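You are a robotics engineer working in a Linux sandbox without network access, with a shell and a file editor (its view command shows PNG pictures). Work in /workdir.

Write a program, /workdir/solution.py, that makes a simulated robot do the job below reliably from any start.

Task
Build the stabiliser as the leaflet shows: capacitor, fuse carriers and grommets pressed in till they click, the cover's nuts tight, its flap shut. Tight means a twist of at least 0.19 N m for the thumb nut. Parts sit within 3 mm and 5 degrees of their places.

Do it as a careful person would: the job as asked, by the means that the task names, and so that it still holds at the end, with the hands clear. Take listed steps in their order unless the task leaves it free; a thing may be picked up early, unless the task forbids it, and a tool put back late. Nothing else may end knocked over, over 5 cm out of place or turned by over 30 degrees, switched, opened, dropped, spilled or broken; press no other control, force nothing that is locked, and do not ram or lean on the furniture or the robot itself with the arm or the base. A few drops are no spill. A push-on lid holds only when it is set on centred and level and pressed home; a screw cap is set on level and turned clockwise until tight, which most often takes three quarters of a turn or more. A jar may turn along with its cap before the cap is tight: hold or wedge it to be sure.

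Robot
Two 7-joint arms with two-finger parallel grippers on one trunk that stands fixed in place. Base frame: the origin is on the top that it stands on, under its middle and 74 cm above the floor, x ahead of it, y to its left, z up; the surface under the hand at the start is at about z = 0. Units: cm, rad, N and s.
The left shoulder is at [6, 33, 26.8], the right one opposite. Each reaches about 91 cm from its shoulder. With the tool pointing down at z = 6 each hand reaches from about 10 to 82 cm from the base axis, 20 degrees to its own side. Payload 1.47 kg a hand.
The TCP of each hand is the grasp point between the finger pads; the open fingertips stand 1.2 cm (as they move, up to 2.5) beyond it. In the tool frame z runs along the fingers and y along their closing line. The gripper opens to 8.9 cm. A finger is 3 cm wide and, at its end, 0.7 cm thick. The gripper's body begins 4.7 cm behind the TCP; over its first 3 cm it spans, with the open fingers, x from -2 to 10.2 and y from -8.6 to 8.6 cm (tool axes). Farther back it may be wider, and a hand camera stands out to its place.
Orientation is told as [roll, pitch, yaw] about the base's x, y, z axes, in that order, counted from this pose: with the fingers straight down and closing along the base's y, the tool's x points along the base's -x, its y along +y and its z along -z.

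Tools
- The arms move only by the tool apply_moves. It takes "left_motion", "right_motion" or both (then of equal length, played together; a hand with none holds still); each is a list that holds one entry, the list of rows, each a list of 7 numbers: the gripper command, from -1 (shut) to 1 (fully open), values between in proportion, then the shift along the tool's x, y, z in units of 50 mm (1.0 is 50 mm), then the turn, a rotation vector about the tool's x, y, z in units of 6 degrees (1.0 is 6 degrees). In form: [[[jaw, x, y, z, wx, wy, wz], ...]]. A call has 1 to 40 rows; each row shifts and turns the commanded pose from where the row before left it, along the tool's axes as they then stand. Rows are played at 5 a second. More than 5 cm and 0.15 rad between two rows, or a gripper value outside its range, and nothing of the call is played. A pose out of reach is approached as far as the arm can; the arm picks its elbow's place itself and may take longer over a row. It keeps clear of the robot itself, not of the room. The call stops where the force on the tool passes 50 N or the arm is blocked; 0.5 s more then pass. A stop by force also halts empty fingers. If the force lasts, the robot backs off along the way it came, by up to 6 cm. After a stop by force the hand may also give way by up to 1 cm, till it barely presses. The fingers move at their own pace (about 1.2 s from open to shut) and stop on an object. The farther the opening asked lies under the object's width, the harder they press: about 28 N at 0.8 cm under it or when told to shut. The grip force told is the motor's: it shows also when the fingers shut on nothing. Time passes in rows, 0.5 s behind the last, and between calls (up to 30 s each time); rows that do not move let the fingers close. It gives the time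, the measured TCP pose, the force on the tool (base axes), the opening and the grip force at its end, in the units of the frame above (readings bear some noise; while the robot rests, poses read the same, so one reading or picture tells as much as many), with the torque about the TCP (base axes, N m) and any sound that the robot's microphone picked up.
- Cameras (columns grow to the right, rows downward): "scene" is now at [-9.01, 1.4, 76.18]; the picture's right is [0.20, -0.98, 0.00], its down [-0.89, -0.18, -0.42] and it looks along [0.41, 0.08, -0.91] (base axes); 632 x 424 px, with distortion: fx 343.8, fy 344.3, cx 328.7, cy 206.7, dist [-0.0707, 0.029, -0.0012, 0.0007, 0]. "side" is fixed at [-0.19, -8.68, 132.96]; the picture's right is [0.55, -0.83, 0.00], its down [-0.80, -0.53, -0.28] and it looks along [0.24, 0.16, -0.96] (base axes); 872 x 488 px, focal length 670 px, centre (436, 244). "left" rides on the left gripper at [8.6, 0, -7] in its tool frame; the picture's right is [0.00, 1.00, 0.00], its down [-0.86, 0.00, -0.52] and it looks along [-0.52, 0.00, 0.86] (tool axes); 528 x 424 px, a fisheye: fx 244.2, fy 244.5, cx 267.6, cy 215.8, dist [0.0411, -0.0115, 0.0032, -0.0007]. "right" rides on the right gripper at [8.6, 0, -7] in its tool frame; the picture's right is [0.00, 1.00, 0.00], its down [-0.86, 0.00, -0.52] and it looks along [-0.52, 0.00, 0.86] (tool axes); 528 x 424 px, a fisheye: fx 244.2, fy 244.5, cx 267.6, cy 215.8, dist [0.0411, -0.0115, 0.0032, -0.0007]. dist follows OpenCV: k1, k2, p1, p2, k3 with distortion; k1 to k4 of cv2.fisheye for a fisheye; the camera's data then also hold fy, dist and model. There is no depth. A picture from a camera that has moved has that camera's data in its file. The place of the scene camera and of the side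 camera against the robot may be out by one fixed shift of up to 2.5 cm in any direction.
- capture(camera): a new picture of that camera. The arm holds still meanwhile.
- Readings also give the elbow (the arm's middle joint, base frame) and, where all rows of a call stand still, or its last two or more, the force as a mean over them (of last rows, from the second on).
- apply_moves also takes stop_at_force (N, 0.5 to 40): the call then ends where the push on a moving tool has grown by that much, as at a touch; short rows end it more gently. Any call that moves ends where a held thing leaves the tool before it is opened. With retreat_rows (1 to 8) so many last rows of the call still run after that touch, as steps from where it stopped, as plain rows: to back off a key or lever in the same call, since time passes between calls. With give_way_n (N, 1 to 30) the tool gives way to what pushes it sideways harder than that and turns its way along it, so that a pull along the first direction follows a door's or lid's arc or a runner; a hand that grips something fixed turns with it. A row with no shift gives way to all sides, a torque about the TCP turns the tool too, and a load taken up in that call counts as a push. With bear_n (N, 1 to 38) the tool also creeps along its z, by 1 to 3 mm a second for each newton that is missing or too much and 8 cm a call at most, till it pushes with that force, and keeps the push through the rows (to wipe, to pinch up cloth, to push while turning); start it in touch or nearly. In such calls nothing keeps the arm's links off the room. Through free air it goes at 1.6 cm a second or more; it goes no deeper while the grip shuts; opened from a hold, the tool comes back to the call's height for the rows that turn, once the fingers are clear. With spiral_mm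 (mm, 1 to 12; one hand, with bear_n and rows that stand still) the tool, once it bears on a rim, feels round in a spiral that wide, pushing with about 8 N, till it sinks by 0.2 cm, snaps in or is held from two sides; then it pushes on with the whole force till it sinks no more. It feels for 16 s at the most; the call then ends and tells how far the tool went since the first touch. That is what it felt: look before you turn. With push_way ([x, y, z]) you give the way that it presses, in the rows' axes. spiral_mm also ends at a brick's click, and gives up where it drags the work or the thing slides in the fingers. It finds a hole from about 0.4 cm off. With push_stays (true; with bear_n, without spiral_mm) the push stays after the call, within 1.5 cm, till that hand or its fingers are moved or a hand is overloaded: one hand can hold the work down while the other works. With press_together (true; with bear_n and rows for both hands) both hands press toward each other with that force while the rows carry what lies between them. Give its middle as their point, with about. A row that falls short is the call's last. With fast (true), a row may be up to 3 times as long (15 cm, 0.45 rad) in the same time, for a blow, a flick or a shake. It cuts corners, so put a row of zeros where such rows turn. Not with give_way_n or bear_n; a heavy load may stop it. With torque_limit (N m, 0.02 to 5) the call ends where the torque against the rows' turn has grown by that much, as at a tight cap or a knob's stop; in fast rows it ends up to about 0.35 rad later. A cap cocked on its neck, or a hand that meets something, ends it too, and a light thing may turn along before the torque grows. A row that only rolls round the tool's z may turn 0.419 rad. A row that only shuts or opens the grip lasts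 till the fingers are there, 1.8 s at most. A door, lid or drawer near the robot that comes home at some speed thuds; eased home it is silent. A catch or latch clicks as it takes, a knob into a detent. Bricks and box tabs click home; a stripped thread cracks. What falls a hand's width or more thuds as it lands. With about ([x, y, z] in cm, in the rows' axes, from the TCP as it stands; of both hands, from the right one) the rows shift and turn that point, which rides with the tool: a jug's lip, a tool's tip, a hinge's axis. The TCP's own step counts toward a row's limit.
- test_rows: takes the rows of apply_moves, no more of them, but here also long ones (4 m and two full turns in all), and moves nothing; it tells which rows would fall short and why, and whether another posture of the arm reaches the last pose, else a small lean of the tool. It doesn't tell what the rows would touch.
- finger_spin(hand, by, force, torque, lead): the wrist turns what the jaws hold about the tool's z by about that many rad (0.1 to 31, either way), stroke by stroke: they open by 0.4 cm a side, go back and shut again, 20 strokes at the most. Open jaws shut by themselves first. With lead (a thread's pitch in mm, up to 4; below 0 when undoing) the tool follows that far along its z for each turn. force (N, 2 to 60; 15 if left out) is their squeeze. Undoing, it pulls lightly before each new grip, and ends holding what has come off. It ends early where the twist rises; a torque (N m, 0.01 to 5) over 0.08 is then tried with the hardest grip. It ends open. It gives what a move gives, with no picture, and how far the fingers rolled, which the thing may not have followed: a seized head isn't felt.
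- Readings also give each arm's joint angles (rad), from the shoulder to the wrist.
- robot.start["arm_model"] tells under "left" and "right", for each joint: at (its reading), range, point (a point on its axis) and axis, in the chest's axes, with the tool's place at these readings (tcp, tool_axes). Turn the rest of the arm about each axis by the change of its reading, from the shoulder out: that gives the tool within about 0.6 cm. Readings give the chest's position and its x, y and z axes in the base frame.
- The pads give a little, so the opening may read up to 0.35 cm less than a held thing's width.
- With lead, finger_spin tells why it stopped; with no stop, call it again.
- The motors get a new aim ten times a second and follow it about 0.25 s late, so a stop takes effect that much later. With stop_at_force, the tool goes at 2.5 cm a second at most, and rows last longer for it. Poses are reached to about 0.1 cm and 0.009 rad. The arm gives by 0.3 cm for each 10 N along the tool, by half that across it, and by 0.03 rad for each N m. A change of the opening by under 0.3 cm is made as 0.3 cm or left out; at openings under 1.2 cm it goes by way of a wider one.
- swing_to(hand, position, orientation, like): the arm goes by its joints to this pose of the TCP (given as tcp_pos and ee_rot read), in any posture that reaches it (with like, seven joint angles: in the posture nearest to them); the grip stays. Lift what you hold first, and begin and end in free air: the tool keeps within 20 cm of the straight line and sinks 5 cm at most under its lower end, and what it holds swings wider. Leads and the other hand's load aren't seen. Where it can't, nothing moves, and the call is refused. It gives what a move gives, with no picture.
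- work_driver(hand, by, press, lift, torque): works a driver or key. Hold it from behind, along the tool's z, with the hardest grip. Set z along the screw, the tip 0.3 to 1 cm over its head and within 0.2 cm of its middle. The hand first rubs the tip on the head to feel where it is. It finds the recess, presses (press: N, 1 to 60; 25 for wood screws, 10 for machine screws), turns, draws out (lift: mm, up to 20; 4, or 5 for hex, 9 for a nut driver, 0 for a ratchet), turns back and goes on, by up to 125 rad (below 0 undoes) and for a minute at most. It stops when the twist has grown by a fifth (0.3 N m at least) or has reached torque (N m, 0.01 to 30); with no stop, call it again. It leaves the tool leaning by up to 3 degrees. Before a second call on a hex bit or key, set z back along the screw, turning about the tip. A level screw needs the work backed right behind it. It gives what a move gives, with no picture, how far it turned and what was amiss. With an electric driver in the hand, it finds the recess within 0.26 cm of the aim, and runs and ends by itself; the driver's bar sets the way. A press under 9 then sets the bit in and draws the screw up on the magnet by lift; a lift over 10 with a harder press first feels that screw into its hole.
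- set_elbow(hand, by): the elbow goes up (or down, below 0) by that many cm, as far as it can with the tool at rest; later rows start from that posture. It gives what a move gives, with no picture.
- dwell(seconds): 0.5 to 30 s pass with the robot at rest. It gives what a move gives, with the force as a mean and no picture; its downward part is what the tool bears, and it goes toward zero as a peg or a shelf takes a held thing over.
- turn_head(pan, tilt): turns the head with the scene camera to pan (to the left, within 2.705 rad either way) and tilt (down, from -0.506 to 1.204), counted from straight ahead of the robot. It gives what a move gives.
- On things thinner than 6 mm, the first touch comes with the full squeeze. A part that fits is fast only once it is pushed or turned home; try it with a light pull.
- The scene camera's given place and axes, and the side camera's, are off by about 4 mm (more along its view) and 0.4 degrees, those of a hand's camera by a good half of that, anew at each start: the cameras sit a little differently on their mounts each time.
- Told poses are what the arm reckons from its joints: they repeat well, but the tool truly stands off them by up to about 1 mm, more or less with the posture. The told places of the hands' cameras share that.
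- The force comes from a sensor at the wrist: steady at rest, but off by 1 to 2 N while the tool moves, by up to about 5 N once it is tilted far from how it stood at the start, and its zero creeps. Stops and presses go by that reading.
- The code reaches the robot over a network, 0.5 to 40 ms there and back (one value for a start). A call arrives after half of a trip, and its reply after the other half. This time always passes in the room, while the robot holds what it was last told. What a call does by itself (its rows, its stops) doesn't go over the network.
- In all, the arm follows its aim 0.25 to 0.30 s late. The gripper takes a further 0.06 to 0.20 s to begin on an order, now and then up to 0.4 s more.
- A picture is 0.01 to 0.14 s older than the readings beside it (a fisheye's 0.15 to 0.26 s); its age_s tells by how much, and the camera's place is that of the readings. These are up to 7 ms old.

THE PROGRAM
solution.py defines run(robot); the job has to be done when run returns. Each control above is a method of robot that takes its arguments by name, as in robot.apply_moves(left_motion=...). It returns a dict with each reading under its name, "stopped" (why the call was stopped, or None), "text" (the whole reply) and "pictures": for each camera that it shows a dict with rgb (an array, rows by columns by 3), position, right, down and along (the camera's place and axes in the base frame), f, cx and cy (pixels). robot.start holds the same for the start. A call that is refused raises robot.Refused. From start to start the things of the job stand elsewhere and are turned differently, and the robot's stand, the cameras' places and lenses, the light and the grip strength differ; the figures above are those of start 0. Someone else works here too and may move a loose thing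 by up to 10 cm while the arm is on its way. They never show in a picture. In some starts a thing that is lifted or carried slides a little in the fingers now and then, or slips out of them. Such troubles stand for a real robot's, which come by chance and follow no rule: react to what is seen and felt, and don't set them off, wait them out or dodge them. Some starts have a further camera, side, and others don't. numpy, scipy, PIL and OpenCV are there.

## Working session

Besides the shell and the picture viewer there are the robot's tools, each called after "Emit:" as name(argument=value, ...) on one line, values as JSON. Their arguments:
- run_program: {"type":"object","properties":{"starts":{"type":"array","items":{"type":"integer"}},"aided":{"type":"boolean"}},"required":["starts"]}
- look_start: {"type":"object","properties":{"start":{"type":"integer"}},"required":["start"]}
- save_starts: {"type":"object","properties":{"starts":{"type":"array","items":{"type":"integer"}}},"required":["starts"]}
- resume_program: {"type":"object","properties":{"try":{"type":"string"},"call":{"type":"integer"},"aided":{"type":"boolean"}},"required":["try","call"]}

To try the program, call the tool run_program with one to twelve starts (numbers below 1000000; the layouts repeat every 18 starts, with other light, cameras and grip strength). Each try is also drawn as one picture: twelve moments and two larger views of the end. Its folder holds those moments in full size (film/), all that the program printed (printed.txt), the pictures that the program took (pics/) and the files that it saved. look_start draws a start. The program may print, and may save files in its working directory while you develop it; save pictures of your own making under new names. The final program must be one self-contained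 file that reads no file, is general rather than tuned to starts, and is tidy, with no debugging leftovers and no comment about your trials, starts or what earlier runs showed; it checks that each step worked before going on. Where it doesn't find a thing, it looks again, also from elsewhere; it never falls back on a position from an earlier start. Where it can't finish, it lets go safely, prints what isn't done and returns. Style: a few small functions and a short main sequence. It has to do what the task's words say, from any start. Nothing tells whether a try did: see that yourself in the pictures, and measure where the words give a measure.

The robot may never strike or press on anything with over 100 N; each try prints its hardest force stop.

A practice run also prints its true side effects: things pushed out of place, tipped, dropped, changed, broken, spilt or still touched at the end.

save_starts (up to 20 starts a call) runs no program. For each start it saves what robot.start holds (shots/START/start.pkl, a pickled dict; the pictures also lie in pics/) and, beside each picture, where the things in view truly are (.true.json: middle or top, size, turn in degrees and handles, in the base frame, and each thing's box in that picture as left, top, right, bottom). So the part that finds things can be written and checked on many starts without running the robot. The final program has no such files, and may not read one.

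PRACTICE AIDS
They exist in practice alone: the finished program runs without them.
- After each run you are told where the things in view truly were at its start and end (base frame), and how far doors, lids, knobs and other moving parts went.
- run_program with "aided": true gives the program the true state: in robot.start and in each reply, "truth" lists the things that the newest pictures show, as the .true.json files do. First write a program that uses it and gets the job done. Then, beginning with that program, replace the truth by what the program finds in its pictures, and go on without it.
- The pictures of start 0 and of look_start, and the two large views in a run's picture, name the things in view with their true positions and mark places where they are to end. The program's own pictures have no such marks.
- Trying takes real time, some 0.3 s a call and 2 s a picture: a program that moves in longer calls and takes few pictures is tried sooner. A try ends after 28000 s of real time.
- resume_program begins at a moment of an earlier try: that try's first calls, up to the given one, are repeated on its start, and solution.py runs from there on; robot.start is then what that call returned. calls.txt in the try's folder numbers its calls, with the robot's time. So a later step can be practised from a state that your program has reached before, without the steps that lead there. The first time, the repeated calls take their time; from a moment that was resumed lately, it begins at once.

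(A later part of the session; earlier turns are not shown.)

```bash
cd /workdir; cat src/f_arm.py src/g_look.py
```

```text
# ---------------------------------------------------------------------------- the arms

OPEN = 8.9
# The right arm stretched upright, from its shoulder: link, the two ends of a rod, and its radius with a margin.
LINKS = [(0, (0, 0, -10), (0, 0, -2), 7), (2, (0, 7, 0), (0, 7, 11.5), 6.8), (2, (0, 0, 2), (0, 0, 23), 5.8),
         (3, (2, 1, 26), (5.2, 2, 29.3), 6), (4, (5.2, -7, 29.3), (-2.5, -7, 37.5), 7),
         (4, (-2.5, 0, 37.5), (-2.5, 0, 49), 5.7), (5, (-2.5, -4, 54), (-2.5, -5.5, 63.5), 6),
         (6, (-2.5, 2, 63.5), (-10.1, 0, 61), 5.5), (6, (-10.1, 0, 64), (-10.1, 0, 71), 5.5)]
SEEDS = [(swivel, lean) for swivel in (0, -0.6, 0.6, -1.2, 1.2) for lean in (-0.5, 0.5)]


class Arm:
    """One arm: its kinematics, its clearances and its motions."""

    def __init__(self, robot, side, room):
        self.robot, self.side, self.room, self.other = robot, side, room, None
        model, chest = robot.start["arm_model"][side], np.array(robot.start["chest position"])
        self.zero, self.limits = np.array(model["at"]), np.array(model["range"])
        self.points = np.array(model["point"]) + chest
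        self.axes = np.array(model["axis"]) / norm(model["axis"], axis=1, keepdims=True)
        self.twists = np.zeros((7, 4, 4))
        self.twists[:, :3, :3] = np.cross(np.eye(3), self.axes[:, None])
        self.twists[:, :3, 3] = np.cross(self.points, self.axes)
        self.tool = shift(*(model["tcp"] + chest))
        self.tool[:3, :3] = Rotation.from_matrix(np.transpose(model["tool_axes"])).as_matrix()
        self.sense = np.sign(self.axes[0, 2])
        rods = [(link, point * [1, self.sense, 1] + self.points[0], radius) for link, a, b, radius in LINKS
                for point in np.linspace(a, b, int(norm(np.subtract(a, b)) / 5) + 2)]
        self.link, centres, self.radii = map(np.array, zip(*rods))
        self.centres = place(inv(self.frames(np.zeros(7))[self.link]), centres[:, None])
        self.held, self.source = None, None
        self.take(robot.start)
        self.opening, self.home = self.width, self.joints
        room.fixtures.append(Solid(disc("white", *self.points[0, :2], 6.5, (0, 1.5)), disc("white", *self.points[0, :2], 5.2, (0, 20))))
        self.eye, self.mount, self.calibrated = inv(self.pose) @ View(robot.start["pictures"][side]).told, np.eye(4), False

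    def take(self, reply):
        self.reply = reply
        self.room.heard += " ".join(line for line in reply["text"].splitlines() if "heard" in line)
        self.pose = shift(*reply[self.side + "_tcp_pos"]) @ DOWN
        self.pose[:3, :3] = Rotation.from_euler("xyz", reply[self.side + "_ee_rot"]).as_matrix() @ DOWN[:3, :3]
        self.joints = np.array(reply[self.side + "_joint angles"])
        self.width, self.force = reply[self.side + "_gripper_width"], np.array(reply[self.side + "_force"])
        if self.held and (self.width < 0.6 or "left the tool" in reply["text"]):
            self.held = None
            raise Trouble("the part slipped out of the fingers")

    def frames(self, joints):
        """How each link is displaced at these joint angles."""
        frames = [np.broadcast_to(np.eye(4), joints.shape[:-1] + (4, 4))]
        for twist, angle in zip(self.twists, np.moveaxis(joints - self.zero, -1, 0)[..., None, None]):
            frames.append(frames[-1] @ (np.eye(4) + np.sin(angle) * twist + (1 - np.cos(angle)) * (twist @ twist)))
        return np.stack(frames, -3)

    def solve(self, goals, joints, rounds=25):
        """The joint angles nearest to the given ones that reach the goals, and whether they do."""
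        for _ in range(rounds):
            frames = self.frames(joints)
            tool = frames[:, 7] @ self.tool
            axes = (frames[:, :7, :3, :3] @ self.axes[..., None])[..., 0]
            levers = origin(tool)[:, None] - place(frames[:, :7], self.points[:, None])[:, :, 0]
            jacobian = np.concatenate([np.cross(axes, levers) / 30, axes], -1)
            spin = step_of(goals @ inv(tool))[:, 3:]
            error = np.hstack([(origin(goals) - origin(tool)) / 30, spin])
            step = (jacobian @ np.linalg.solve(np.swapaxes(jacobian, 1, 2) @ jacobian + 1e-3 * np.eye(6), error[..., None]))[..., 0]
            joints = joints + step / np.maximum(1, 2.5 * abs(step).max(1, keepdims=True))
        return joints, norm(error, axis=1) < 0.004

    def slack(self, joints):
        return np.minimum(joints - self.limits[:, 0], self.limits[:, 1] - joints).min(-1)

    def body(self, joints):
        return place(self.frames(joints)[..., self.link, :, :], self.centres)[..., 0, :]

    def hand(self):
        """Balls that fill the gripper and what it holds, in the tool's frame."""
        balls = gripper(max(self.width, 0)).balls()
        if self.held:
            load = self.held.kind.rough.balls(0.5)
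            balls = np.vstack([balls, np.c_[place(self.held.pose, load[:, :3]), load[:, 3]]])
        return balls

    def gap(self, joints, hand=None):
        """The clearance of the arm in these postures: as things stand if the hand is given, else with the other arm at home."""
        balls = gripper(4.0).balls(1.5) if hand is None else hand
        body, tips = self.body(joints), place(self.frames(joints)[:, 7] @ self.tool, balls[:, :3])
        centres, radii = np.concatenate([body, tips], 1), np.r_[self.radii, balls[:, 3]]
        outer, inner = np.r_[self.link >= 6, np.ones(len(balls), bool)], self.link <= 2
        other, palm = self.other, gripper(OPEN).balls(3)
        posture = other.home if hand is None else other.joints
        theirs = np.vstack([other.body(posture), place(other.frames(posture)[7] @ other.tool, palm[:, :3])])
        gaps = [self.room.gap(body[:, ~inner], self.radii[~inner]), (self.room.wall_distance(body) - self.radii).min(1),
                between(centres, radii, theirs[None], np.r_[other.radii, palm[:, 3]] + 1),
                between(centres[:, outer], radii[outer], body[:, inner], self.radii[inner])]
        return np.min(gaps + ([] if hand is None else [self.room.gap(tips, balls[:, 3])]), 0)

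    def rate(self, joints, reached):
        """How awkward these postures are; infinite where they will not do."""
        cost = np.full(len(joints), np.inf)
        good = reached & (self.slack(joints) > 0.12)
        if good.any():
            gap, joints = self.gap(joints[good]), joints[good]
            cost[good] = (np.where(gap > 0, 0.4 * (3 - gap), np.inf) + 0.4 * abs(joints[:, 2]) + 0.15 * abs(joints[:, 4])
                          + 3 * np.maximum(0.5 - self.slack(joints), 0) + 3 * np.maximum(0.5 - joints[:, [3, 5]].min(1), 0)
                          + np.maximum(-0.9 - joints[:, 1], 0) + np.maximum(abs(joints[:, 0]) - 1.5, 0))
        return cost

    def postures(self, *stages):
        """For each series of poses the best posture to begin it in, and its cost."""
        wrist = place(stages[0], [[0, 0, -25]])[:, 0] - self.points[0]
        bearing = np.arctan2(wrist[:, 1], wrist[:, 0])
        roll = bearing - np.arctan2(stages[0][:, 1, 1], stages[0][:, 0, 1]) - np.pi / 2
        seeds = np.zeros((len(SEEDS), len(wrist), 7)) + [0, 0, 0, 1.8, 0, 1.4, 0]
        for seed, (swivel, lean) in zip(seeds, SEEDS):
            seed[:, 0], seed[:, 1], seed[:, 2], seed[:, 6] = self.sense * bearing + swivel, lean, -swivel, self.sense * roll
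        first, reached = self.solve(np.tile(stages[0], (len(SEEDS), 1, 1)), seeds.reshape(-1, 7))
        joints = first = (first + np.pi) % (2 * np.pi) - np.pi
        cost = self.rate(first, reached)
        for stage in stages[1:]:
            joints, reached = self.solve(np.tile(stage, (len(SEEDS), 1, 1)), joints, 8)
            cost = np.maximum(cost, self.rate(joints, reached & np.isfinite(cost)))
        cost = (cost + 0.1 * norm(first - self.joints, axis=1)).reshape(len(SEEDS), -1)
        return first.reshape(seeds.shape)[cost.argmin(0), np.arange(len(wrist))], cost.min(0)

    def passable(self, start, end):
        """Whether the arm can swing straight between two postures."""
        share = np.linspace(0, 1, int(abs(end - start).max() / 0.06) + 3)[:, None]
        path = start + share * (end - start)
        gaps, track = self.gap(path, self.hand()), origin(self.frames(path)[:, 7] @ self.tool)
        straight = track[0] + share * (track[-1] - track[0])
        return (gaps.min() > min(1.2, gaps[0] - 0.15, max(gaps[-1], 0) - 0.15)
                and norm(track - straight, axis=1).max() < 17 and track[:, 2].min() > straight[:, 2].min() - 4)

    def web(self, end):
        """Free postures around the way to a given one, the two ends first, and the cost of swinging between any two."""
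        ends, random = np.array([self.joints, end]), self.room.random
        tools = self.frames(ends)[:, 7] @ self.tool
        anchors = np.vstack([self.solve(shift(z=rise) @ tools, ends)[0] for rise in (0, 4, 10, 18)] + [self.home])
        (first, second), (share, scale) = random.choice(anchors, (2, 600)), random.random((2, 600, 1))
        scatter = scale * random.normal(size=(600, 7)) * [0.5, 0.4, 0.5, 0.4, 0.3, 0.4, 0.3]
        nodes = np.vstack([anchors, first + share * (second - first) + scatter])
        gaps, costs = self.gap(nodes, self.hand()), self.rate(nodes, True)
        gaps[:2], costs[:2] = 3, 0
        usable = np.flatnonzero((gaps > 0.3) & (costs < 2.8))[:300]
        nodes, tolls = nodes[usable], 0.1 + np.maximum(1.5 - gaps[usable], 0) + 0.05 * costs[usable]
        return nodes, (nodes[:, None] - nodes) ** 2 @ [1, 1, 0.6, 0.6, 0.2, 0.3, 0.05] + tolls[:, None] + tolls

    def routes(self, end):
        """Series of postures that lead to the given one through free air."""
        if self.passable(self.joints, end):
            yield [end]
        nodes, costs = self.web(end)
        costs[0, 1] = costs[1, 0] = 0
        passable = functools.cache(lambda a, b: self.passable(nodes[a], nodes[b]))
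        for _ in range(150):
            onward, way = dijkstra(costs, indices=1, return_predecessors=True)[1], [0]
            while onward[way[-1]] >= 0:
                way.append(onward[way[-1]])
            blocked = [stage for stage in zip(way, way[1:]) if not passable(*stage)]
            if way[-1] == 1 and not blocked:
                stops, blocked = way[:2], [way[:2]]
                for node in way[2:]:
                    stops = stops[:-1 if costs[stops[-2], node] and passable(stops[-2], node) else None] + [node]
                yield [*nodes[stops[1:-1]], end]
            for a, b in blocked:
                costs[a, b] = costs[b, a] = 0

    def swing(self, joints, pose=None):
        """Swings straight to a posture. Tells whether the robot agreed to."""
        pose = self.frames(joints)[7] @ self.tool if pose is None else pose
        angles = Rotation.from_matrix((pose @ DOWN)[:3, :3]).as_euler("xyz")
        try:
            self.take(self.robot.swing_to(hand=self.side, position=origin(pose).tolist(),
                                          orientation=angles.tolist(), like=joints.tolist()))
        except self.robot.Refused:
            return False
        return True

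    @property
    def parked(self):
        return abs(self.joints - self.home).max() < 0.25

    def park(self):
        if not self.parked:
            with contextlib.suppress(NoWay):
                self.travel(None, self.home)

    def travel(self, goal, joints):
        """Swings to a pose, in the given posture. Where the arm meets something it goes back a stage."""
        if joints is not self.home:
            self.other.park()
        routes = self.routes(joints)
        for _ in range(8):
            for via in next(routes, []):
                before = self.joints
                if not self.swing(via, goal if via is joints else None):
                    break
                if self.reply["stopped"]:
                    self.room.give_way(self.body(self.joints), self.radii)
                    self.swing(before)
                    raise NoWay("the arm met something")
                routes = self.routes(joints)
                if norm(self.body(self.joints) - self.body(via), axis=1).max() > 4:
                    break
                if via is joints:
                    return
        raise NoWay("the arm finds no free way")

    def line(self, goal, opening=None, pace=2.5, pause=1, **options):
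        """Moves the tool straight to a pose, by pace cm a row. Tells whether it got there unhindered."""
        self.opening = self.opening if opening is None else opening
        step = step_of(inv(self.pose) @ goal)
        count = int(min(max(norm(step[:3]) / pace, 25 * norm(step[3:]) / pace), 36)) + 1
        shifts = Rotation.from_rotvec(np.arange(count)[:, None] / count * step[3:]).inv().apply(step[:3] / count)
        jaw = float(np.clip(2 * self.opening / OPEN - 1, -1, 1))
        rows = [[jaw, *(row / 5).tolist(), *(np.degrees(step[3:]) / count / 6).tolist()] for row in shifts]
        self.take(self.robot.apply_moves(**{self.side + "_motion": [rows + [[jaw] + [0] * 6] * pause]}, **options))
        return not self.reply["stopped"] and "out of reach" not in self.reply["text"]

    def grip(self, opening):
        self.opening = opening
        row = [float(np.clip(2 * opening / OPEN - 1, -1, 1))] + [0] * 6
        self.take(self.robot.apply_moves(**{self.side + "_motion": [[row] * 3]}))

    def picture(self):
        """Lets the arm come to rest, as a picture is a little older than its readings, and takes one."""
        self.take(self.robot.dwell(seconds=0.5))
        return View(self.robot.capture(camera=self.side)["pictures"][self.side], self.pose, self.width, self.mount)


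def between(centres, radii, others, other_radii):
    """The least gap between two sets of balls."""
    squares = (centres ** 2).sum(-1)[..., None] + (others ** 2).sum(-1)[:, None] - 2 * centres @ np.swapaxes(others, 1, 2)
    return (np.sqrt(abs(squares)) - radii[:, None] - other_radii).min((1, 2))
# ---------------------------------------------------------------------------- looking and finding

SURVEY = {"left": [(28, 10), (40, 34), (22, 28), (12, 10), (42, 8)],
          "right": [(28, -12), (44, -20), (46, -44), (28, -42), (12, -16)]}
# How far a fit may shift and turn things, and a camera on its mount.
FLAT = np.array([1, 1, 0.002, 0.0002, 0.0002, 0.3])
LOOSE = np.array([1, 1, 0.7, 0.1, 0.1, 0.3])
MOUNT = np.array([0.2, 0.2, 0.3, 0.004, 0.004, 0.004])


def wake(robot):
    """Finds the walls with the head camera and chooses where each arm waits."""
    room = Room()
    arms = [Arm(robot, side, room) for side in ("left", "right")]
    arms[0].other, arms[1].other = arms[::-1]
    robot.turn_head(pan=-0.6, tilt=1.05)
    room.find_walls([View(reply["pictures"]["scene"]) for reply in (robot.start, robot.capture(camera="scene"))], 2.5)
    for arm in arms:
        arm.line(shift(z=max(35 - arm.pose[2, 3], 0)) @ arm.pose, OPEN)
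        arm.home = arm.joints
    for arm in arms:
        places = shift(arm.points[0, 0] + np.array([[20], [28]]), arm.points[0, 1] * np.array([1, 1.25]), 50)
        joints, cost = arm.postures(chain(places, around(8), DOWN))
        arm.home = joints[cost.argmin()]
    return arms


def first_of(plans):
    """Carries out the cheapest plan that works. A plan is a cost, an arm, a goal, a posture and whatever else."""
    plans = [plan for plan in plans if np.isfinite(plan[0])]
    costs = np.array([plan[0] + 2 * plan[1].room.whim() for plan in plans])
    for _ in plans[:10]:
        plan = plans[costs.argmin()]
        with contextlib.suppress(NoWay):
            plan[1].travel(*plan[2:4])
            return plan
        costs += [np.inf if other is plan else 0.5 * (other[1] is plan[1]) for other in plans]
    raise NoWay("no arm can get there")


def look(arms, point, distances=(19, 25, 32), pitches=(0, 12, 23, 34, 45), apart=()):
    """Takes a picture of a point in plain sight: from above, or else from a side unlike those of the views in apart."""
    room, plans = arms[0].room, []
    turned = chain(around(12), turn("y", np.array(pitches)), DOWN)
    sight = (turned @ arms[0].eye @ turn("x", 8))[:, :3, 2]
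    sameness = 2 * norm(sight[:, :2], axis=1) * (not apart)
    for view in apart:
        swing = np.arccos(np.clip(sight @ (point - origin(view.pose)) / norm(point - origin(view.pose)), -1, 1))
        roll = np.arccos(np.clip(turned[:, :3, 1] @ view.tool[:3, 1], -1, 1))
        sameness += 4 * np.maximum(0, 0.7 - swing) + 2 * np.maximum(0, 1.5 - roll) - 6 * sight[:, 2] / len(apart)
    for arm, distance in itertools.product(arms, distances):
        eyes, hand = point - distance * sight, arm.hand()
        goals = shift(*(eyes - origin(turned @ arm.eye)).T) @ turned
        free = np.flatnonzero(room.gap(place(goals, hand[:, :3]), hand[:, 3]) > 1.5)
        if len(free):
            joints, cost = arm.postures(goals[free])
            cost += 0.12 * distance + 3 * room.hides(point, eyes[free]) + sameness[free] + 1.5 * (not arm.other.parked)
            plans += [(cost[k], arm, goals[free[k]], joints[k]) for k in np.argsort(cost)[:4]]
    view = first_of(plans)[1].picture()
    room.carve(view)
    return view


def candidates(room, kind, views, count=6):
    """Where the views show things of a kind lying on the table, and how well, the likeliest first."""
    for spot in spots(kind, views, count):
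        _, quality, pose = match(kind, best_views(kind, views, spot), spot)[0]
        thing = Thing(kind, pose)
        if quality > 0.18 and not room.in_case(thing.centre):
            yield quality, thing.centre


def flush_edge(pose, view):
    """A standing grommet's true pose, told from above: its top edge is flush, while the others have a dark groove."""
    def tone(x, y):
        return view.read(view.colour[..., :3], view.project(origin(pose @ shift(x, y, 2.4)))).mean(0) * [1, 3, 3]
    along = np.linspace(-0.5, 0.5, 7)
    middle = min((tone(along, y) for y in (-0.07, 0, 0.07)), key=lambda colour: colour[0])
    if min(tone(along, y)[0] for y in (-0.42, 0.42)) < middle[0] + 0.14:
        return pose
    top = min((-1, 1), key=lambda end: norm(tone(end * np.array([0.95, 1.05]), 0) - middle))
    return pose @ shift(z=1.2) @ turn("y", 90 * top) @ shift(z=-1.2)


def examine(kind, views, spot):
    """Fits a thing closely: flat on the table unless it clearly lies on something."""
    flat, raised = match(kind, views, spot), match(kind, views, spot, (0.5, 1.5, 2.5))
    perched = kind is cover or kind is carrier and flat[0][2][2, 2] > 0.9 or raised[0][0] > 1.15 * flat[0][0]
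    matches = raised if perched else flat
    fits = [(quality, *refine(kind, pose, views, LOOSE if perched else FLAT))
            for score, quality, pose in matches if score >= 0.85 * matches[0][0]]
    quality, pose, share, _ = max(fits, key=lambda fit: fit[2], default=(0, None, 0, None))
    if quality + share > 0.92:
        return Thing(kind, flush_edge(pose, views[0]) if kind is grommet and pose[2, 2] > 0.7 else pose, perched)


def search_table(arms, kind, spot):
    """Looks for a part near a spot, from two sides. Returns it, or None, and the views."""
    room, distances = arms[0].room, np.array([17, 23, 30]) + 0.7 * kind.size
    views = [look(arms, spot, distances)]
    seen = [(norm(centre - spot) - 20 * quality, centre) for quality, centre in candidates(room, kind, views, 3) if norm(centre - spot) < 12]
    spot = min(seen, key=lambda sight: sight[0], default=(0, spot))[1]
    views.append(look(arms, spot, distances, apart=views))
    thing = examine(kind, views, spot)
    return (None if thing is None or room.in_case(thing.centre) else thing), views


def search_case(arms, kind):
    """Looks for a part that has fallen into the case or on to it. Returns it, or None, and the views."""
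    room, unit = arms[0].room, arms[0].room.unit
    views = [look(arms, point, (20, 26)) for point in place(unit.pose, [[-5, 0, 4], [5, 0, 4]])]
    for view, (other, seat) in itertools.product(views, room.seated):
        if other is kind:
            view.blank(kind.solid, unit.pose @ seat, 0.3)
    sights, balls = [(0.35, None)], kind.solid.balls()
    for lift in (0.3, 2, 3.6, 5.2, 6.8):
        for spot in filter(room.in_case, spots(kind, views, 8, lift)):
            _, quality, pose = match(kind, views, spot, (lift, lift + 0.8))[0]
            gap = (unit.kind.solid.distance(place(inv(unit.pose) @ pose, balls[:, :3])) - balls[:, 3]).min()
            sights.append((quality - 0.3 * max(abs(gap) - 0.4, 0), Thing(kind, pose, True)))
    return max(sights, key=lambda sight: sight[0])[1], views


def find(arms, kind, near=None):
    """Finds a loose part: near a given spot, or where the survey hints at one, or else in the case."""
    room = arms[0].room
    leads = [(1, near)] if near is not None else list(candidates(room, kind, room.views))
    merits = np.array([quality - 0.08 * rank + 0.3 * room.whim() for rank, (quality, _) in enumerate(leads)])
    searches = [functools.partial(search_table, arms, kind, leads[k][1]) for k in np.argsort(-merits)[:3]]
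    searches.insert((merits > 0.4).sum() or 1, functools.partial(search_case, arms, kind))
    for search in searches:
        with contextlib.suppress(NoWay):
            thing, views = search()
            if thing:
                room.clear(kind.solid, thing.pose, 0.9)
                return thing, views
    raise Trouble(f"no {kind.name} is to be seen")


def survey(arms):
    """Maps the table from above with both hand cameras, and finds the case on it."""
    room, views = arms[0].room, []
    kind = room.unit.kind if room.unit else case
    for arm in arms:
        for x, y in SURVEY[arm.side]:
            with contextlib.suppress(NoWay):
                views.append(look([arm], np.array([x, max(y, room.right + 12), 0]), (34, 44), (23, 38)))
    room.find_walls(views, 0.5)
    room.redraw(views)
    fits = [match(kind, best_views(kind, views, spot), spot)[0] for spot in spots(kind, views, 2)]
    if not fits:
        raise Trouble("the case is nowhere to be seen")
    room.unit = Thing(kind, max(fits, key=lambda fit: fit[1])[2])
    room.unit.pose = refine(kind, room.unit.pose, best_views(kind, views, room.unit.centre), FLAT)[0]
    room.clear(kind.solid, room.unit.pose, 1.3)
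    for solid in room.fixtures:
        room.clear(solid, np.eye(4), 1)


def calibrate(arm):
    """Finds how the hand's camera sits on its mount, by looking at the case from three sides."""
    unit, views = arm.room.unit, []
    for _ in range(3):
        views.append(look([arm], unit.centre, (24, 30, 38), apart=views))
    pose, share, mount = refine(unit.kind, unit.pose, views, FLAT, mount=MOUNT, reaches=(8, 6, 3, 2, 2))
    if share < 0.55:
        raise Trouble("the case is not where it was")
    unit.pose, arm.mount, arm.calibrated = pose, arm.mount @ mount, True
```

```bash
cd /workdir; cat src/h_handle.py src/i_job.py
```

```text
# ---------------------------------------------------------------------------- picking and placing

RISE, PLAY = 7, 1.0
# How far a part may slide and turn in the fingers, in the tool's axes.
IN_HAND = np.array([0.4, 0.03, 0.4, 0.005, 0.03, 0.005])


def access(arm, tools, opening):
    """Costs and postures for coming straight down to these poses of the tool."""
    cost, joints = np.full(len(tools), np.inf), np.zeros((len(tools), 7))
    balls, gaps = gripper(opening).balls(), np.where((tools[:, 2, 2] < -0.45) & (abs(tools[:, 2, 1]) < 0.3), 3.0, -1)
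    for z in (0, 1.5, 4):
        gaps[gaps > 0] = np.minimum(gaps[gaps > 0], arm.room.gap(place(shift(z=z) @ tools[gaps > 0], balls[:, :3]), balls[:, 3]))
    free = gaps > 0
    if free.any():
        joints[free], cost[free] = arm.postures(shift(z=RISE) @ tools[free], tools[free])
    return cost + 3 * np.maximum(0.6 - gaps, 0) + 2 * (1 + tools[:, 2, 2]), joints


def holding_costs(arms, kind, poses):
    """The cost of holding a part at each of the poses, by arm and by way of holding it."""
    return np.array([[access(arm, chain(poses, kind.turns, grip), width + PLAY)[0].reshape(len(poses), -1).min(1)
                      for width, grip in kind.holds] for arm in arms])


def free_patches(room, kind):
    """Up to three places on the table with room for a part and the fingers."""
    patches = FLOOR[40:96:8, 112:212:8].reshape(-1, 3)
    busy = room.height > 0
    busy |= room.unit.kind.solid.distance(place(inv(room.unit.pose), FLOOR + [0, 0, 0.1])) < 1
    space = ndimage.distance_transform_edt(~busy)[40:96:8, 112:212:8].ravel() * CELL
    merit, chosen = np.minimum(space, kind.size + 8) - 0.05 * norm(patches - [30, 0, 0], axis=1), []
    for k in np.argsort(-merit):
        if not chosen or space[k] > kind.size + 1 and all(norm(patches[k] - other) > 10 for other in chosen):
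            chosen.append(patches[k])
    return shift(*np.transpose(chosen[:3]))


def choose(arms, part, seat):
    """The ways to hold a part, cheapest first, each with where to set it down if it cannot go straight to its seat."""
    kind = part.kind
    picking = holding_costs(arms, kind, part.pose[None])
    seating = holding_costs(arms, kind, seat[None]) + np.array([kind.fit_cost(grip) for _, grip in kind.holds])[:, None]
    total, targets = picking + seating, [None]
    if total.min() > 9:
        poses = chain(free_patches(arms[0].room, kind), around(8), kind.stands)
        staging = holding_costs(arms, kind, poses)
        onward = (staging + seating).min((0, 1))
        onward = np.minimum(onward, (staging + (staging + onward).min(2, keepdims=True)).min((0, 1)) + 2)
        total, targets = np.concatenate([total, picking + staging + onward + 2], 2), targets + list(poses)
    ranked = sorted(np.ndindex(total.shape[:2]), key=lambda index: total[index].min())
    return [(total[a, k].min(), arms[a], kind.holds[k], targets[total[a, k].argmin()]) for a, k in ranked[:4] if np.isfinite(total[a, k].min())]


def snatches(arms, part):
    """Ways to get any hold on a part in a tight spot, just to lay it on a free patch of table."""
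    balls, ways = part.kind.solid.balls(), []
    points = place(part.pose, balls[:, :3]) - part.centre
    depth = (balls[:, 3] - points[:, 2]).max()
    targets = chain(free_patches(arms[0].room, part.kind), around(8), shift(*([0, 0, depth] - part.centre)) @ part.pose)
    tips = shift(np.array([[0], [-0.8], [0.8]]), 0, [0.45 - depth, max(0.45 - depth, -0.2)])
    for heading, arm in itertools.product(around(24), arms):
        width = 2 * (abs(points @ heading[:3, 1]) + balls[:, 3]).max()
        if width < OPEN - 2 * PLAY:
            tools = chain(shift(*part.centre) @ heading, tips, turn("y", [0, -25, 25]), DOWN @ shift(z=-fingertip(width)))
            cost = access(arm, tools, width + PLAY)[0] + np.arange(len(tools)) / len(tools)
            ways.append((cost.min() + width, arm, (width, inv(part.pose) @ tools[cost.argmin()]), targets))
    return sorted(ways, key=lambda way: way[0])[:6]


def pick(arms, part, views, seat):
    """Picks up a part. Returns the arm, and where to set the part down if it has to be gripped anew."""
    room, kind, plans = arms[0].room, part.kind, []
    ways = [] if room.in_case(part.centre) or room.setbacks == 4 and kind is not cover else choose(arms, part, seat)
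    for total, arm, (width, grip), target in ways or snatches(arms, part):
        grips = kind.turns @ grip if ways else grip[None]
        cost, joints = access(arm, part.pose @ grips, width + PLAY)
        plans += [(total + cost[k] - cost.min(), arm, shift(z=RISE) @ part.pose @ grips[k], joints[k], width, grips[k], target)
                  for k in np.argsort(cost)[:3] if np.isfinite(cost[k])]
    _, arm, _, _, width, grip, target = first_of(plans)
    view = arm.picture()
    if judge(kind, [view], part.centre)(part.pose[None])[0][0] < 0.15:
        raise Trouble(f"the {kind.name} has moved")
    pose = refine(kind, part.pose, [view] + views, LOOSE if part.raised else FLAT)[0] if ways else part.pose
    arm.line(shift(z=RISE - 2) @ pose @ grip, width + PLAY, pause=4)
    if not arm.line(pose @ grip, pace=0.6, stop_at_force=8) and (ways or arm.pose[2, 3] > (pose @ grip)[2, 3] + 1):
        raise Trouble("the fingers met something")
    arm.grip(0)
    if abs(arm.width + 0.1 - width) > (0.35 if ways else width - 0.7):
        arm.grip(width + PLAY)
        raise Trouble(f"the fingers missed the {kind.name}")
    off = step_of(inv(arm.pose) @ pose @ grip) * [1, 0, 1, 0, 1, 0]
    arm.held, arm.source = Thing(kind, nudge(off) @ inv(grip)), pose
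    for view in room.views:
        view.blank(kind.solid, pose, 0.4)
    arm.line(shift(z=RISE) @ arm.pose, pace=1.2)
    return arm, target


def carry(arm, poses, offset):
    """Carries the held part to the handiest of these poses, which it returns, and stays off it by a shift."""
    tools = poses @ inv(arm.held.pose)
    cost = access(arm, tools, arm.width + PLAY)[0]
    best = np.argsort(cost)[:6]
    goals = offset(tools[best]) @ tools[best]
    joints, more = arm.postures(goals, shift(z=RISE) @ tools[best], tools[best])
    return first_of(zip(cost[best] + 0.3 * more, [arm] * 6, goals, joints, poses[best]))[4]


def check_hold(arm):
    """Takes a picture and makes up for it if the held part has slid in the fingers. Returns that view, with the part blanked out."""
    view, held = arm.picture(), arm.held
    pose, share, _ = refine(held.kind, arm.pose @ held.pose, [view], IN_HAND, arm.pose, reaches=(9, 6, 3, 2))
    seen = Thing(held.kind, inv(arm.pose) @ pose)
    if share > 0.5 and norm(seen.centre - held.centre) > 0.35:
        arm.held = seen
    view.blank(held.kind.solid, arm.pose @ arm.held.pose, 0.4)
    return view


def release(arm):
    arm.held = None
    arm.grip(arm.width + PLAY)
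    arm.line(shift(z=RISE + 2) @ arm.pose, pace=1.5)


def set_down(arm, poses):
    """Sets the held part down in one of these poses. Returns where its centre then is."""
    kind = arm.held.kind
    pose = carry(arm, chain(poses, kind.turns), lambda tools: shift(z=RISE))
    arm.line(shift(z=1.5) @ pose @ inv(arm.held.pose), pace=0.6, stop_at_force=6)
    arm.line(shift(z=-2.2) @ arm.pose, pace=0.15, stop_at_force=3)
    release(arm)
    return Thing(kind, pose).centre


def fetch(arms, kind, seat):
    """Gets a part of this kind into one of the hands, held so that it can go into its seat. Returns that arm."""
    spot = None
    for _ in range(7):
        arm, target = pick(arms, *find(arms, kind, spot), arms[0].room.unit.pose @ seat)
        if target is None:
            return arm
        spot = set_down(arm, target)
    raise Trouble(f"no grip suits the {kind.name}")


def lookout(kind, tools):
    """The shifts from over a seat to where the camera sees the case past the held part."""
    back = -tools[..., :3, 0] / norm(tools[..., :2, 0], axis=-1, keepdims=True) * (0.5 * kind.size + 1)
    return shift(back[..., 0], back[..., 1], RISE + 2)


def locate(unit, view):
    """Corrects the pose of the case from a picture."""
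    pose, share, _ = refine(unit.kind, unit.pose, [view], FLAT, reaches=(9, 6, 3, 2, 2))
    if share < 0.45:
        raise Trouble("the case is not where it was")
    unit.pose = pose


def bear(arm, force, track, **options):
    """Presses straight down with a steady force while the tool follows a track of offsets."""
    rows = [[-1, *step.tolist(), 0, 0, 0] for step in np.diff(track, axis=0) @ arm.pose[:3, :3] / 5]
    arm.take(arm.robot.apply_moves(**{arm.side + "_motion": [rows]}, bear_n=force, push_way=(-arm.pose[2, :3]).tolist(), **options))


def feel(arm, goal):
    """Lowers the held part towards its goal and, if it rests on a rim, feels round. Tells whether it sank in.

    A grommet cannot circle once it straddles the wall, so it is rubbed first across the wall and then along it."""
    (rim, drop, force), axes = arm.held.kind.entry, arm.room.unit.pose[:3]
    zigzag = np.interp(np.arange(37), [0, 9, 27, 36], [0, 1, -1, 0])
    arm.line(shift(z=rim + 0.6) @ goal, pace=0.4, pause=3, stop_at_force=6)
    arm.line(shift(z=rim - drop - 0.5) @ goal, pace=0.1, stop_at_force=force)
    for _ in range(3 if arm.held.kind is grommet else 1):
        short = arm.pose[2, 3] - goal[2, 3]
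        if short < rim - drop:
            break
        if arm.held.kind is grommet:
            bear(arm, 5, np.outer(zigzag, 0.2 * axes[:, 1] if short > rim - 0.2 else 0.35 * axes[:, 0]))
        else:
            bear(arm, 9, np.zeros((6, 3)), spiral_mm=4)
    return arm.pose[2, 3] - goal[2, 3] < rim - drop


def offer(arm, seat):
    """Starts the held part into its seat. Returns the height that the tool has when the part is home."""
    unit, kind = arm.room.unit, arm.held.kind
    seat = inv(unit.pose) @ carry(arm, unit.pose @ seat @ kind.turns, lambda tools: lookout(kind, tools))
    post = arm.pose
    for _ in range(3):
        locate(unit, check_hold(arm))
        goal = unit.pose @ seat @ inv(arm.held.pose)
        arm.line(shift(z=RISE + 2) @ goal)
        if feel(arm, goal):
            return goal[2, 3]
        arm.line(shift(z=goal[2, 3] + RISE + 2 - arm.pose[2, 3]) @ arm.pose, pace=0.6)
        arm.line(post)
    raise Trouble(f"the {kind.name} does not go in")
# ---------------------------------------------------------------------------- the job

def awkwardness(arms, poses):
    """How hard it is, with the case in these poses, to lean over its end with a fuse carrier and to stand upright on its studs."""
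    jobs = [shift(FUSES[0], 0, 2.3) @ turn("z", 180) @ carrier.holds[5][1][None]] + [shift(x, 0, 9.7) @ around(4) @ DOWN for x in STUDS]
    return np.max([np.min([access(arm, chain(poses, tools), 4.5)[0].reshape(len(poses), -1).min(1) for arm in arms], 0) for tools in jobs], 0)


def handier_places(arms, pose):
    """Ways along which the case can slide to a handier place, each with its cost. None if it stands well enough."""
    if awkwardness(arms, pose[None])[0] < 4:
        return []
    steps = np.array([(x, y, 0, 0, 0, angle) for x in range(-8, 25, 4) for y in range(-16, 17, 4) for angle in np.arange(-1.6, 1.7, 0.4)])
    ways = about(pose, [0, 0, 0], steps[:, None] * np.linspace(0, 1, 9)[:, None])
    balls = Solid(box("any", span(0, 11), span(0, 5.3), (0.5, 2.5))).balls()
    gaps = arms[0].room.gap(place(ways, balls[:, :3]), balls[:, 3])
    effort = 0.08 * norm(steps * [1, 1, 0, 0, 0, 10], axis=1) + np.where((gaps >= min(0.45, gaps[0, 0])).all(1), 0, np.inf)
    nearest = [k for k in np.argsort(effort)[:250] if np.isfinite(effort[k])]
    costs = effort[nearest] + awkwardness(arms, ways[nearest, -1])
    return [(costs[k], ways[nearest[k]]) for k in np.argsort(costs)[:6] if np.isfinite(costs[k])]


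def place_case(arms):
    """Slides the case by its wall to a handier place, if the arms cannot do all the work where it stands."""
    room, unit, plans = arms[0].room, arms[0].room.unit, []
    room.unit = None
    ways, room.unit = handier_places(arms, unit.pose), unit
    holds = np.array([grip for _, grip in case.holds])
    for arm, (cost, way) in itertools.product(arms, ways):
        joints, more = arm.postures(shift(z=RISE) @ way[0] @ holds, *(way[::2, None] @ holds))
        more += access(arm, way[0] @ holds, 1.6)[0]
        plans += [(cost + more[k], arm, shift(z=RISE) @ way[0] @ grip, joints[k], way @ grip) for k, grip in enumerate(holds)]
    if plans:
        _, arm, _, _, tools = first_of(plans)
        arm.grip(1.6)
        if not arm.line(tools[0], pace=0.6, stop_at_force=8):
            raise Trouble("the fingers met something")
        arm.grip(0)
        for tool in tools[1:]:
            if not arm.line(shift(z=0.2) @ tool, pace=0.5, pause=0, stop_at_force=25):
                break
        release(arm)
        survey(arms)


def finish(arm, kind, seat):
    """Lets go of a part that is in its seat, which makes it part of the case."""
    release(arm)
    arm.room.unit.kind = arm.room.unit.kind.joined(kind, seat)
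    arm.room.seated.append((kind, seat))


def press_down(arm, height, force):
    """Presses straight down towards a height, each time harder, until something snaps or the force is reached."""
    for limit in np.linspace(12, force, 6):
        if "snap" not in arm.room.heard:
            arm.line(shift(z=height - 0.5 - 0.04 * limit - arm.pose[2, 3]) @ arm.pose, pace=0.1, pause=3, stop_at_force=limit)


def press_in(arms, kind, seat):
    arm = fetch(arms, kind, seat)
    arm.room.heard = ""
    press_down(arm, offer(arm, seat), 27)
    finish(arm, kind, seat)


def push_home(arms, kind, seat):
    """Presses on a part that has not yet snapped in with the fingertips, which leave room for a wall between them."""
    room = arms[0].room
    if "snap" in room.heard:
        return
    top, plans = seat @ shift(z=kind.solid.corners[-1, 2] + fingertip(0.7)) @ around(2) @ DOWN, []
    for arm in arms:
        joints, cost = arm.postures(shift(z=RISE + 2) @ room.unit.pose @ top, room.unit.pose @ top)
        plans += zip(cost, [arm] * 2, shift(z=RISE + 2) @ room.unit.pose @ top, joints, top)
    _, arm, _, _, tool = first_of(plans)
    arm.grip(0.7)
    locate(room.unit, arm.picture())
    arm.line(shift(z=2.5) @ room.unit.pose @ tool, pace=0.5, stop_at_force=6)
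    press_down(arm, tool[2, 3], 36)
    arm.line(shift(z=RISE + 2) @ arm.pose)
    if "snap" not in room.heard:
        raise Trouble(f"the {kind.name} does not snap in")


def put_on_cover(arms, seat):
    arm = fetch(arms, cover, seat)
    offer(arm, seat)
    arm.line(shift(z=-0.6) @ arm.pose, pace=0.1, stop_at_force=4)
    finish(arm, cover, seat)


def tighten_nut(arms, seat):
    """Sets a nut on its stud and spins it down until the wrist feels more twist than the job asks for."""
    arm = fetch(arms, nut, seat)
    height = offer(arm, seat)
    arm.line(shift(z=-0.8) @ arm.pose, pace=0.07, stop_at_force=3)
    if arm.pose[2, 3] < height + 0.25:
        raise Trouble("the nut slides over the thread")
    arm.held = None
    for torque in (0.24, 0.24, 0.24, 0.22, 0.21):
        arm.take(arm.robot.finger_spin(hand=arm.side, by=31, force=15, torque=torque, lead=1))
        if arm.width < 2.4:
            raise Trouble("the nut fell off")
        if "rose to the torque" in (arm.reply["stopped"] or "") and arm.pose[2, 3] < height + 0.35:
            return finish(arm, nut, seat)
    release(arm)
    raise Stuck("the nut does not come tight")


def shut_flap(arms):
    """Tips the flap over with the closed fingers and presses it down until it clicks."""
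    unit, plans = arms[0].room.unit, []
    arc = [(4.77 - 4.8 * np.cos(angle), 9.35 + 4.8 * np.sin(angle)) for angle in np.radians([75, 55, 35, 15, 0])]
    track = shift(-6.3, *np.transpose([(10, 19), (10, 14), *arc, (0, 8.8)]))
    for arm, roll in itertools.product(arms, (90, -90)):
        path = unit.pose @ track @ turn("z", roll) @ DOWN
        joints, cost = arm.postures(*path[[0, 1, -1], None])
        plans.append((cost[0], arm, path[0], joints[0], path))
    _, arm, _, _, path = first_of(plans)
    arm.grip(0)
    arm.room.heard = ""
    for pose in path[1:]:
        if not arm.line(pose, pace=0.4, pause=0, stop_at_force=10):
            break
    arm.line(shift(z=RISE + 2) @ arm.pose)
    if "click" not in arm.room.heard:
        raise Trouble("the flap did not click")


PUSH_FITS = [("capacitor", capacitor, shift(6.8, 1.4, 0.8)),
             *[(f"fuse carrier {k + 1}", carrier, shift(x, 0, 2.3)) for k, x in enumerate(FUSES)],
             *[(f"grommet {k + 1}", grommet, shift(x, -4.9, 3.3)) for k, x in enumerate(NOTCHES)]]
STEPS = [("case", place_case), *[(name, step, kind, seat) for name, kind, seat in PUSH_FITS for step in (press_in, push_home)],
         ("cover", put_on_cover, shift(z=5.95)),
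         *[(f"thumb nut {k + 1}", tighten_nut, shift(x, 0, 6.9)) for k, x in enumerate(STUDS)],
         ("flap", shut_flap)]


def put_away(arm):
    """Puts the held part back where it came from, or else down on whatever is below."""
    try:
        set_down(arm, arm.source)
    except NoWay:
        arm.line(shift(z=-arm.pose[2, 3]) @ arm.pose, pace=0.4, stop_at_force=4)
        release(arm)


def stand_back(arms):
    """Lifts the hands clear, and sets down whatever they hold."""
    for arm in arms:
        if arm.pose[2, 3] < 16:
            arm.line(shift(z=16 - arm.pose[2, 3]) @ arm.pose, pace=1.2)
        if arm.held:
            put_away(arm)


def attempt(arms, step, arguments, stale):
    """Does a step. After any trouble it maps the table anew and starts the step over."""
    for setbacks in range(8):
        arms[0].room.setbacks = setbacks
        try:
            if stale or setbacks:
                stand_back(arms)
                survey(arms)
            for arm in arms:
                if not arm.calibrated:
                    calibrate(arm)
            return step(arms, *arguments)
        except Trouble as trouble:
            reason = str(trouble)
    raise Stuck(reason)


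def run(robot):
    arms = wake(robot)
    for number, (name, step, *arguments) in enumerate(STEPS):
        try:
            attempt(arms, step, arguments, name in ("case", "thumb nut 1"))
        except Stuck as reason:
            print(f"Stopped at the {name}: {reason}. Not done: {', '.join(dict.fromkeys(row[0] for row in STEPS[number:]))}.")
            break
    with contextlib.suppress(Trouble):
        stand_back(arms)
        for arm in arms:
            arm.park()
```

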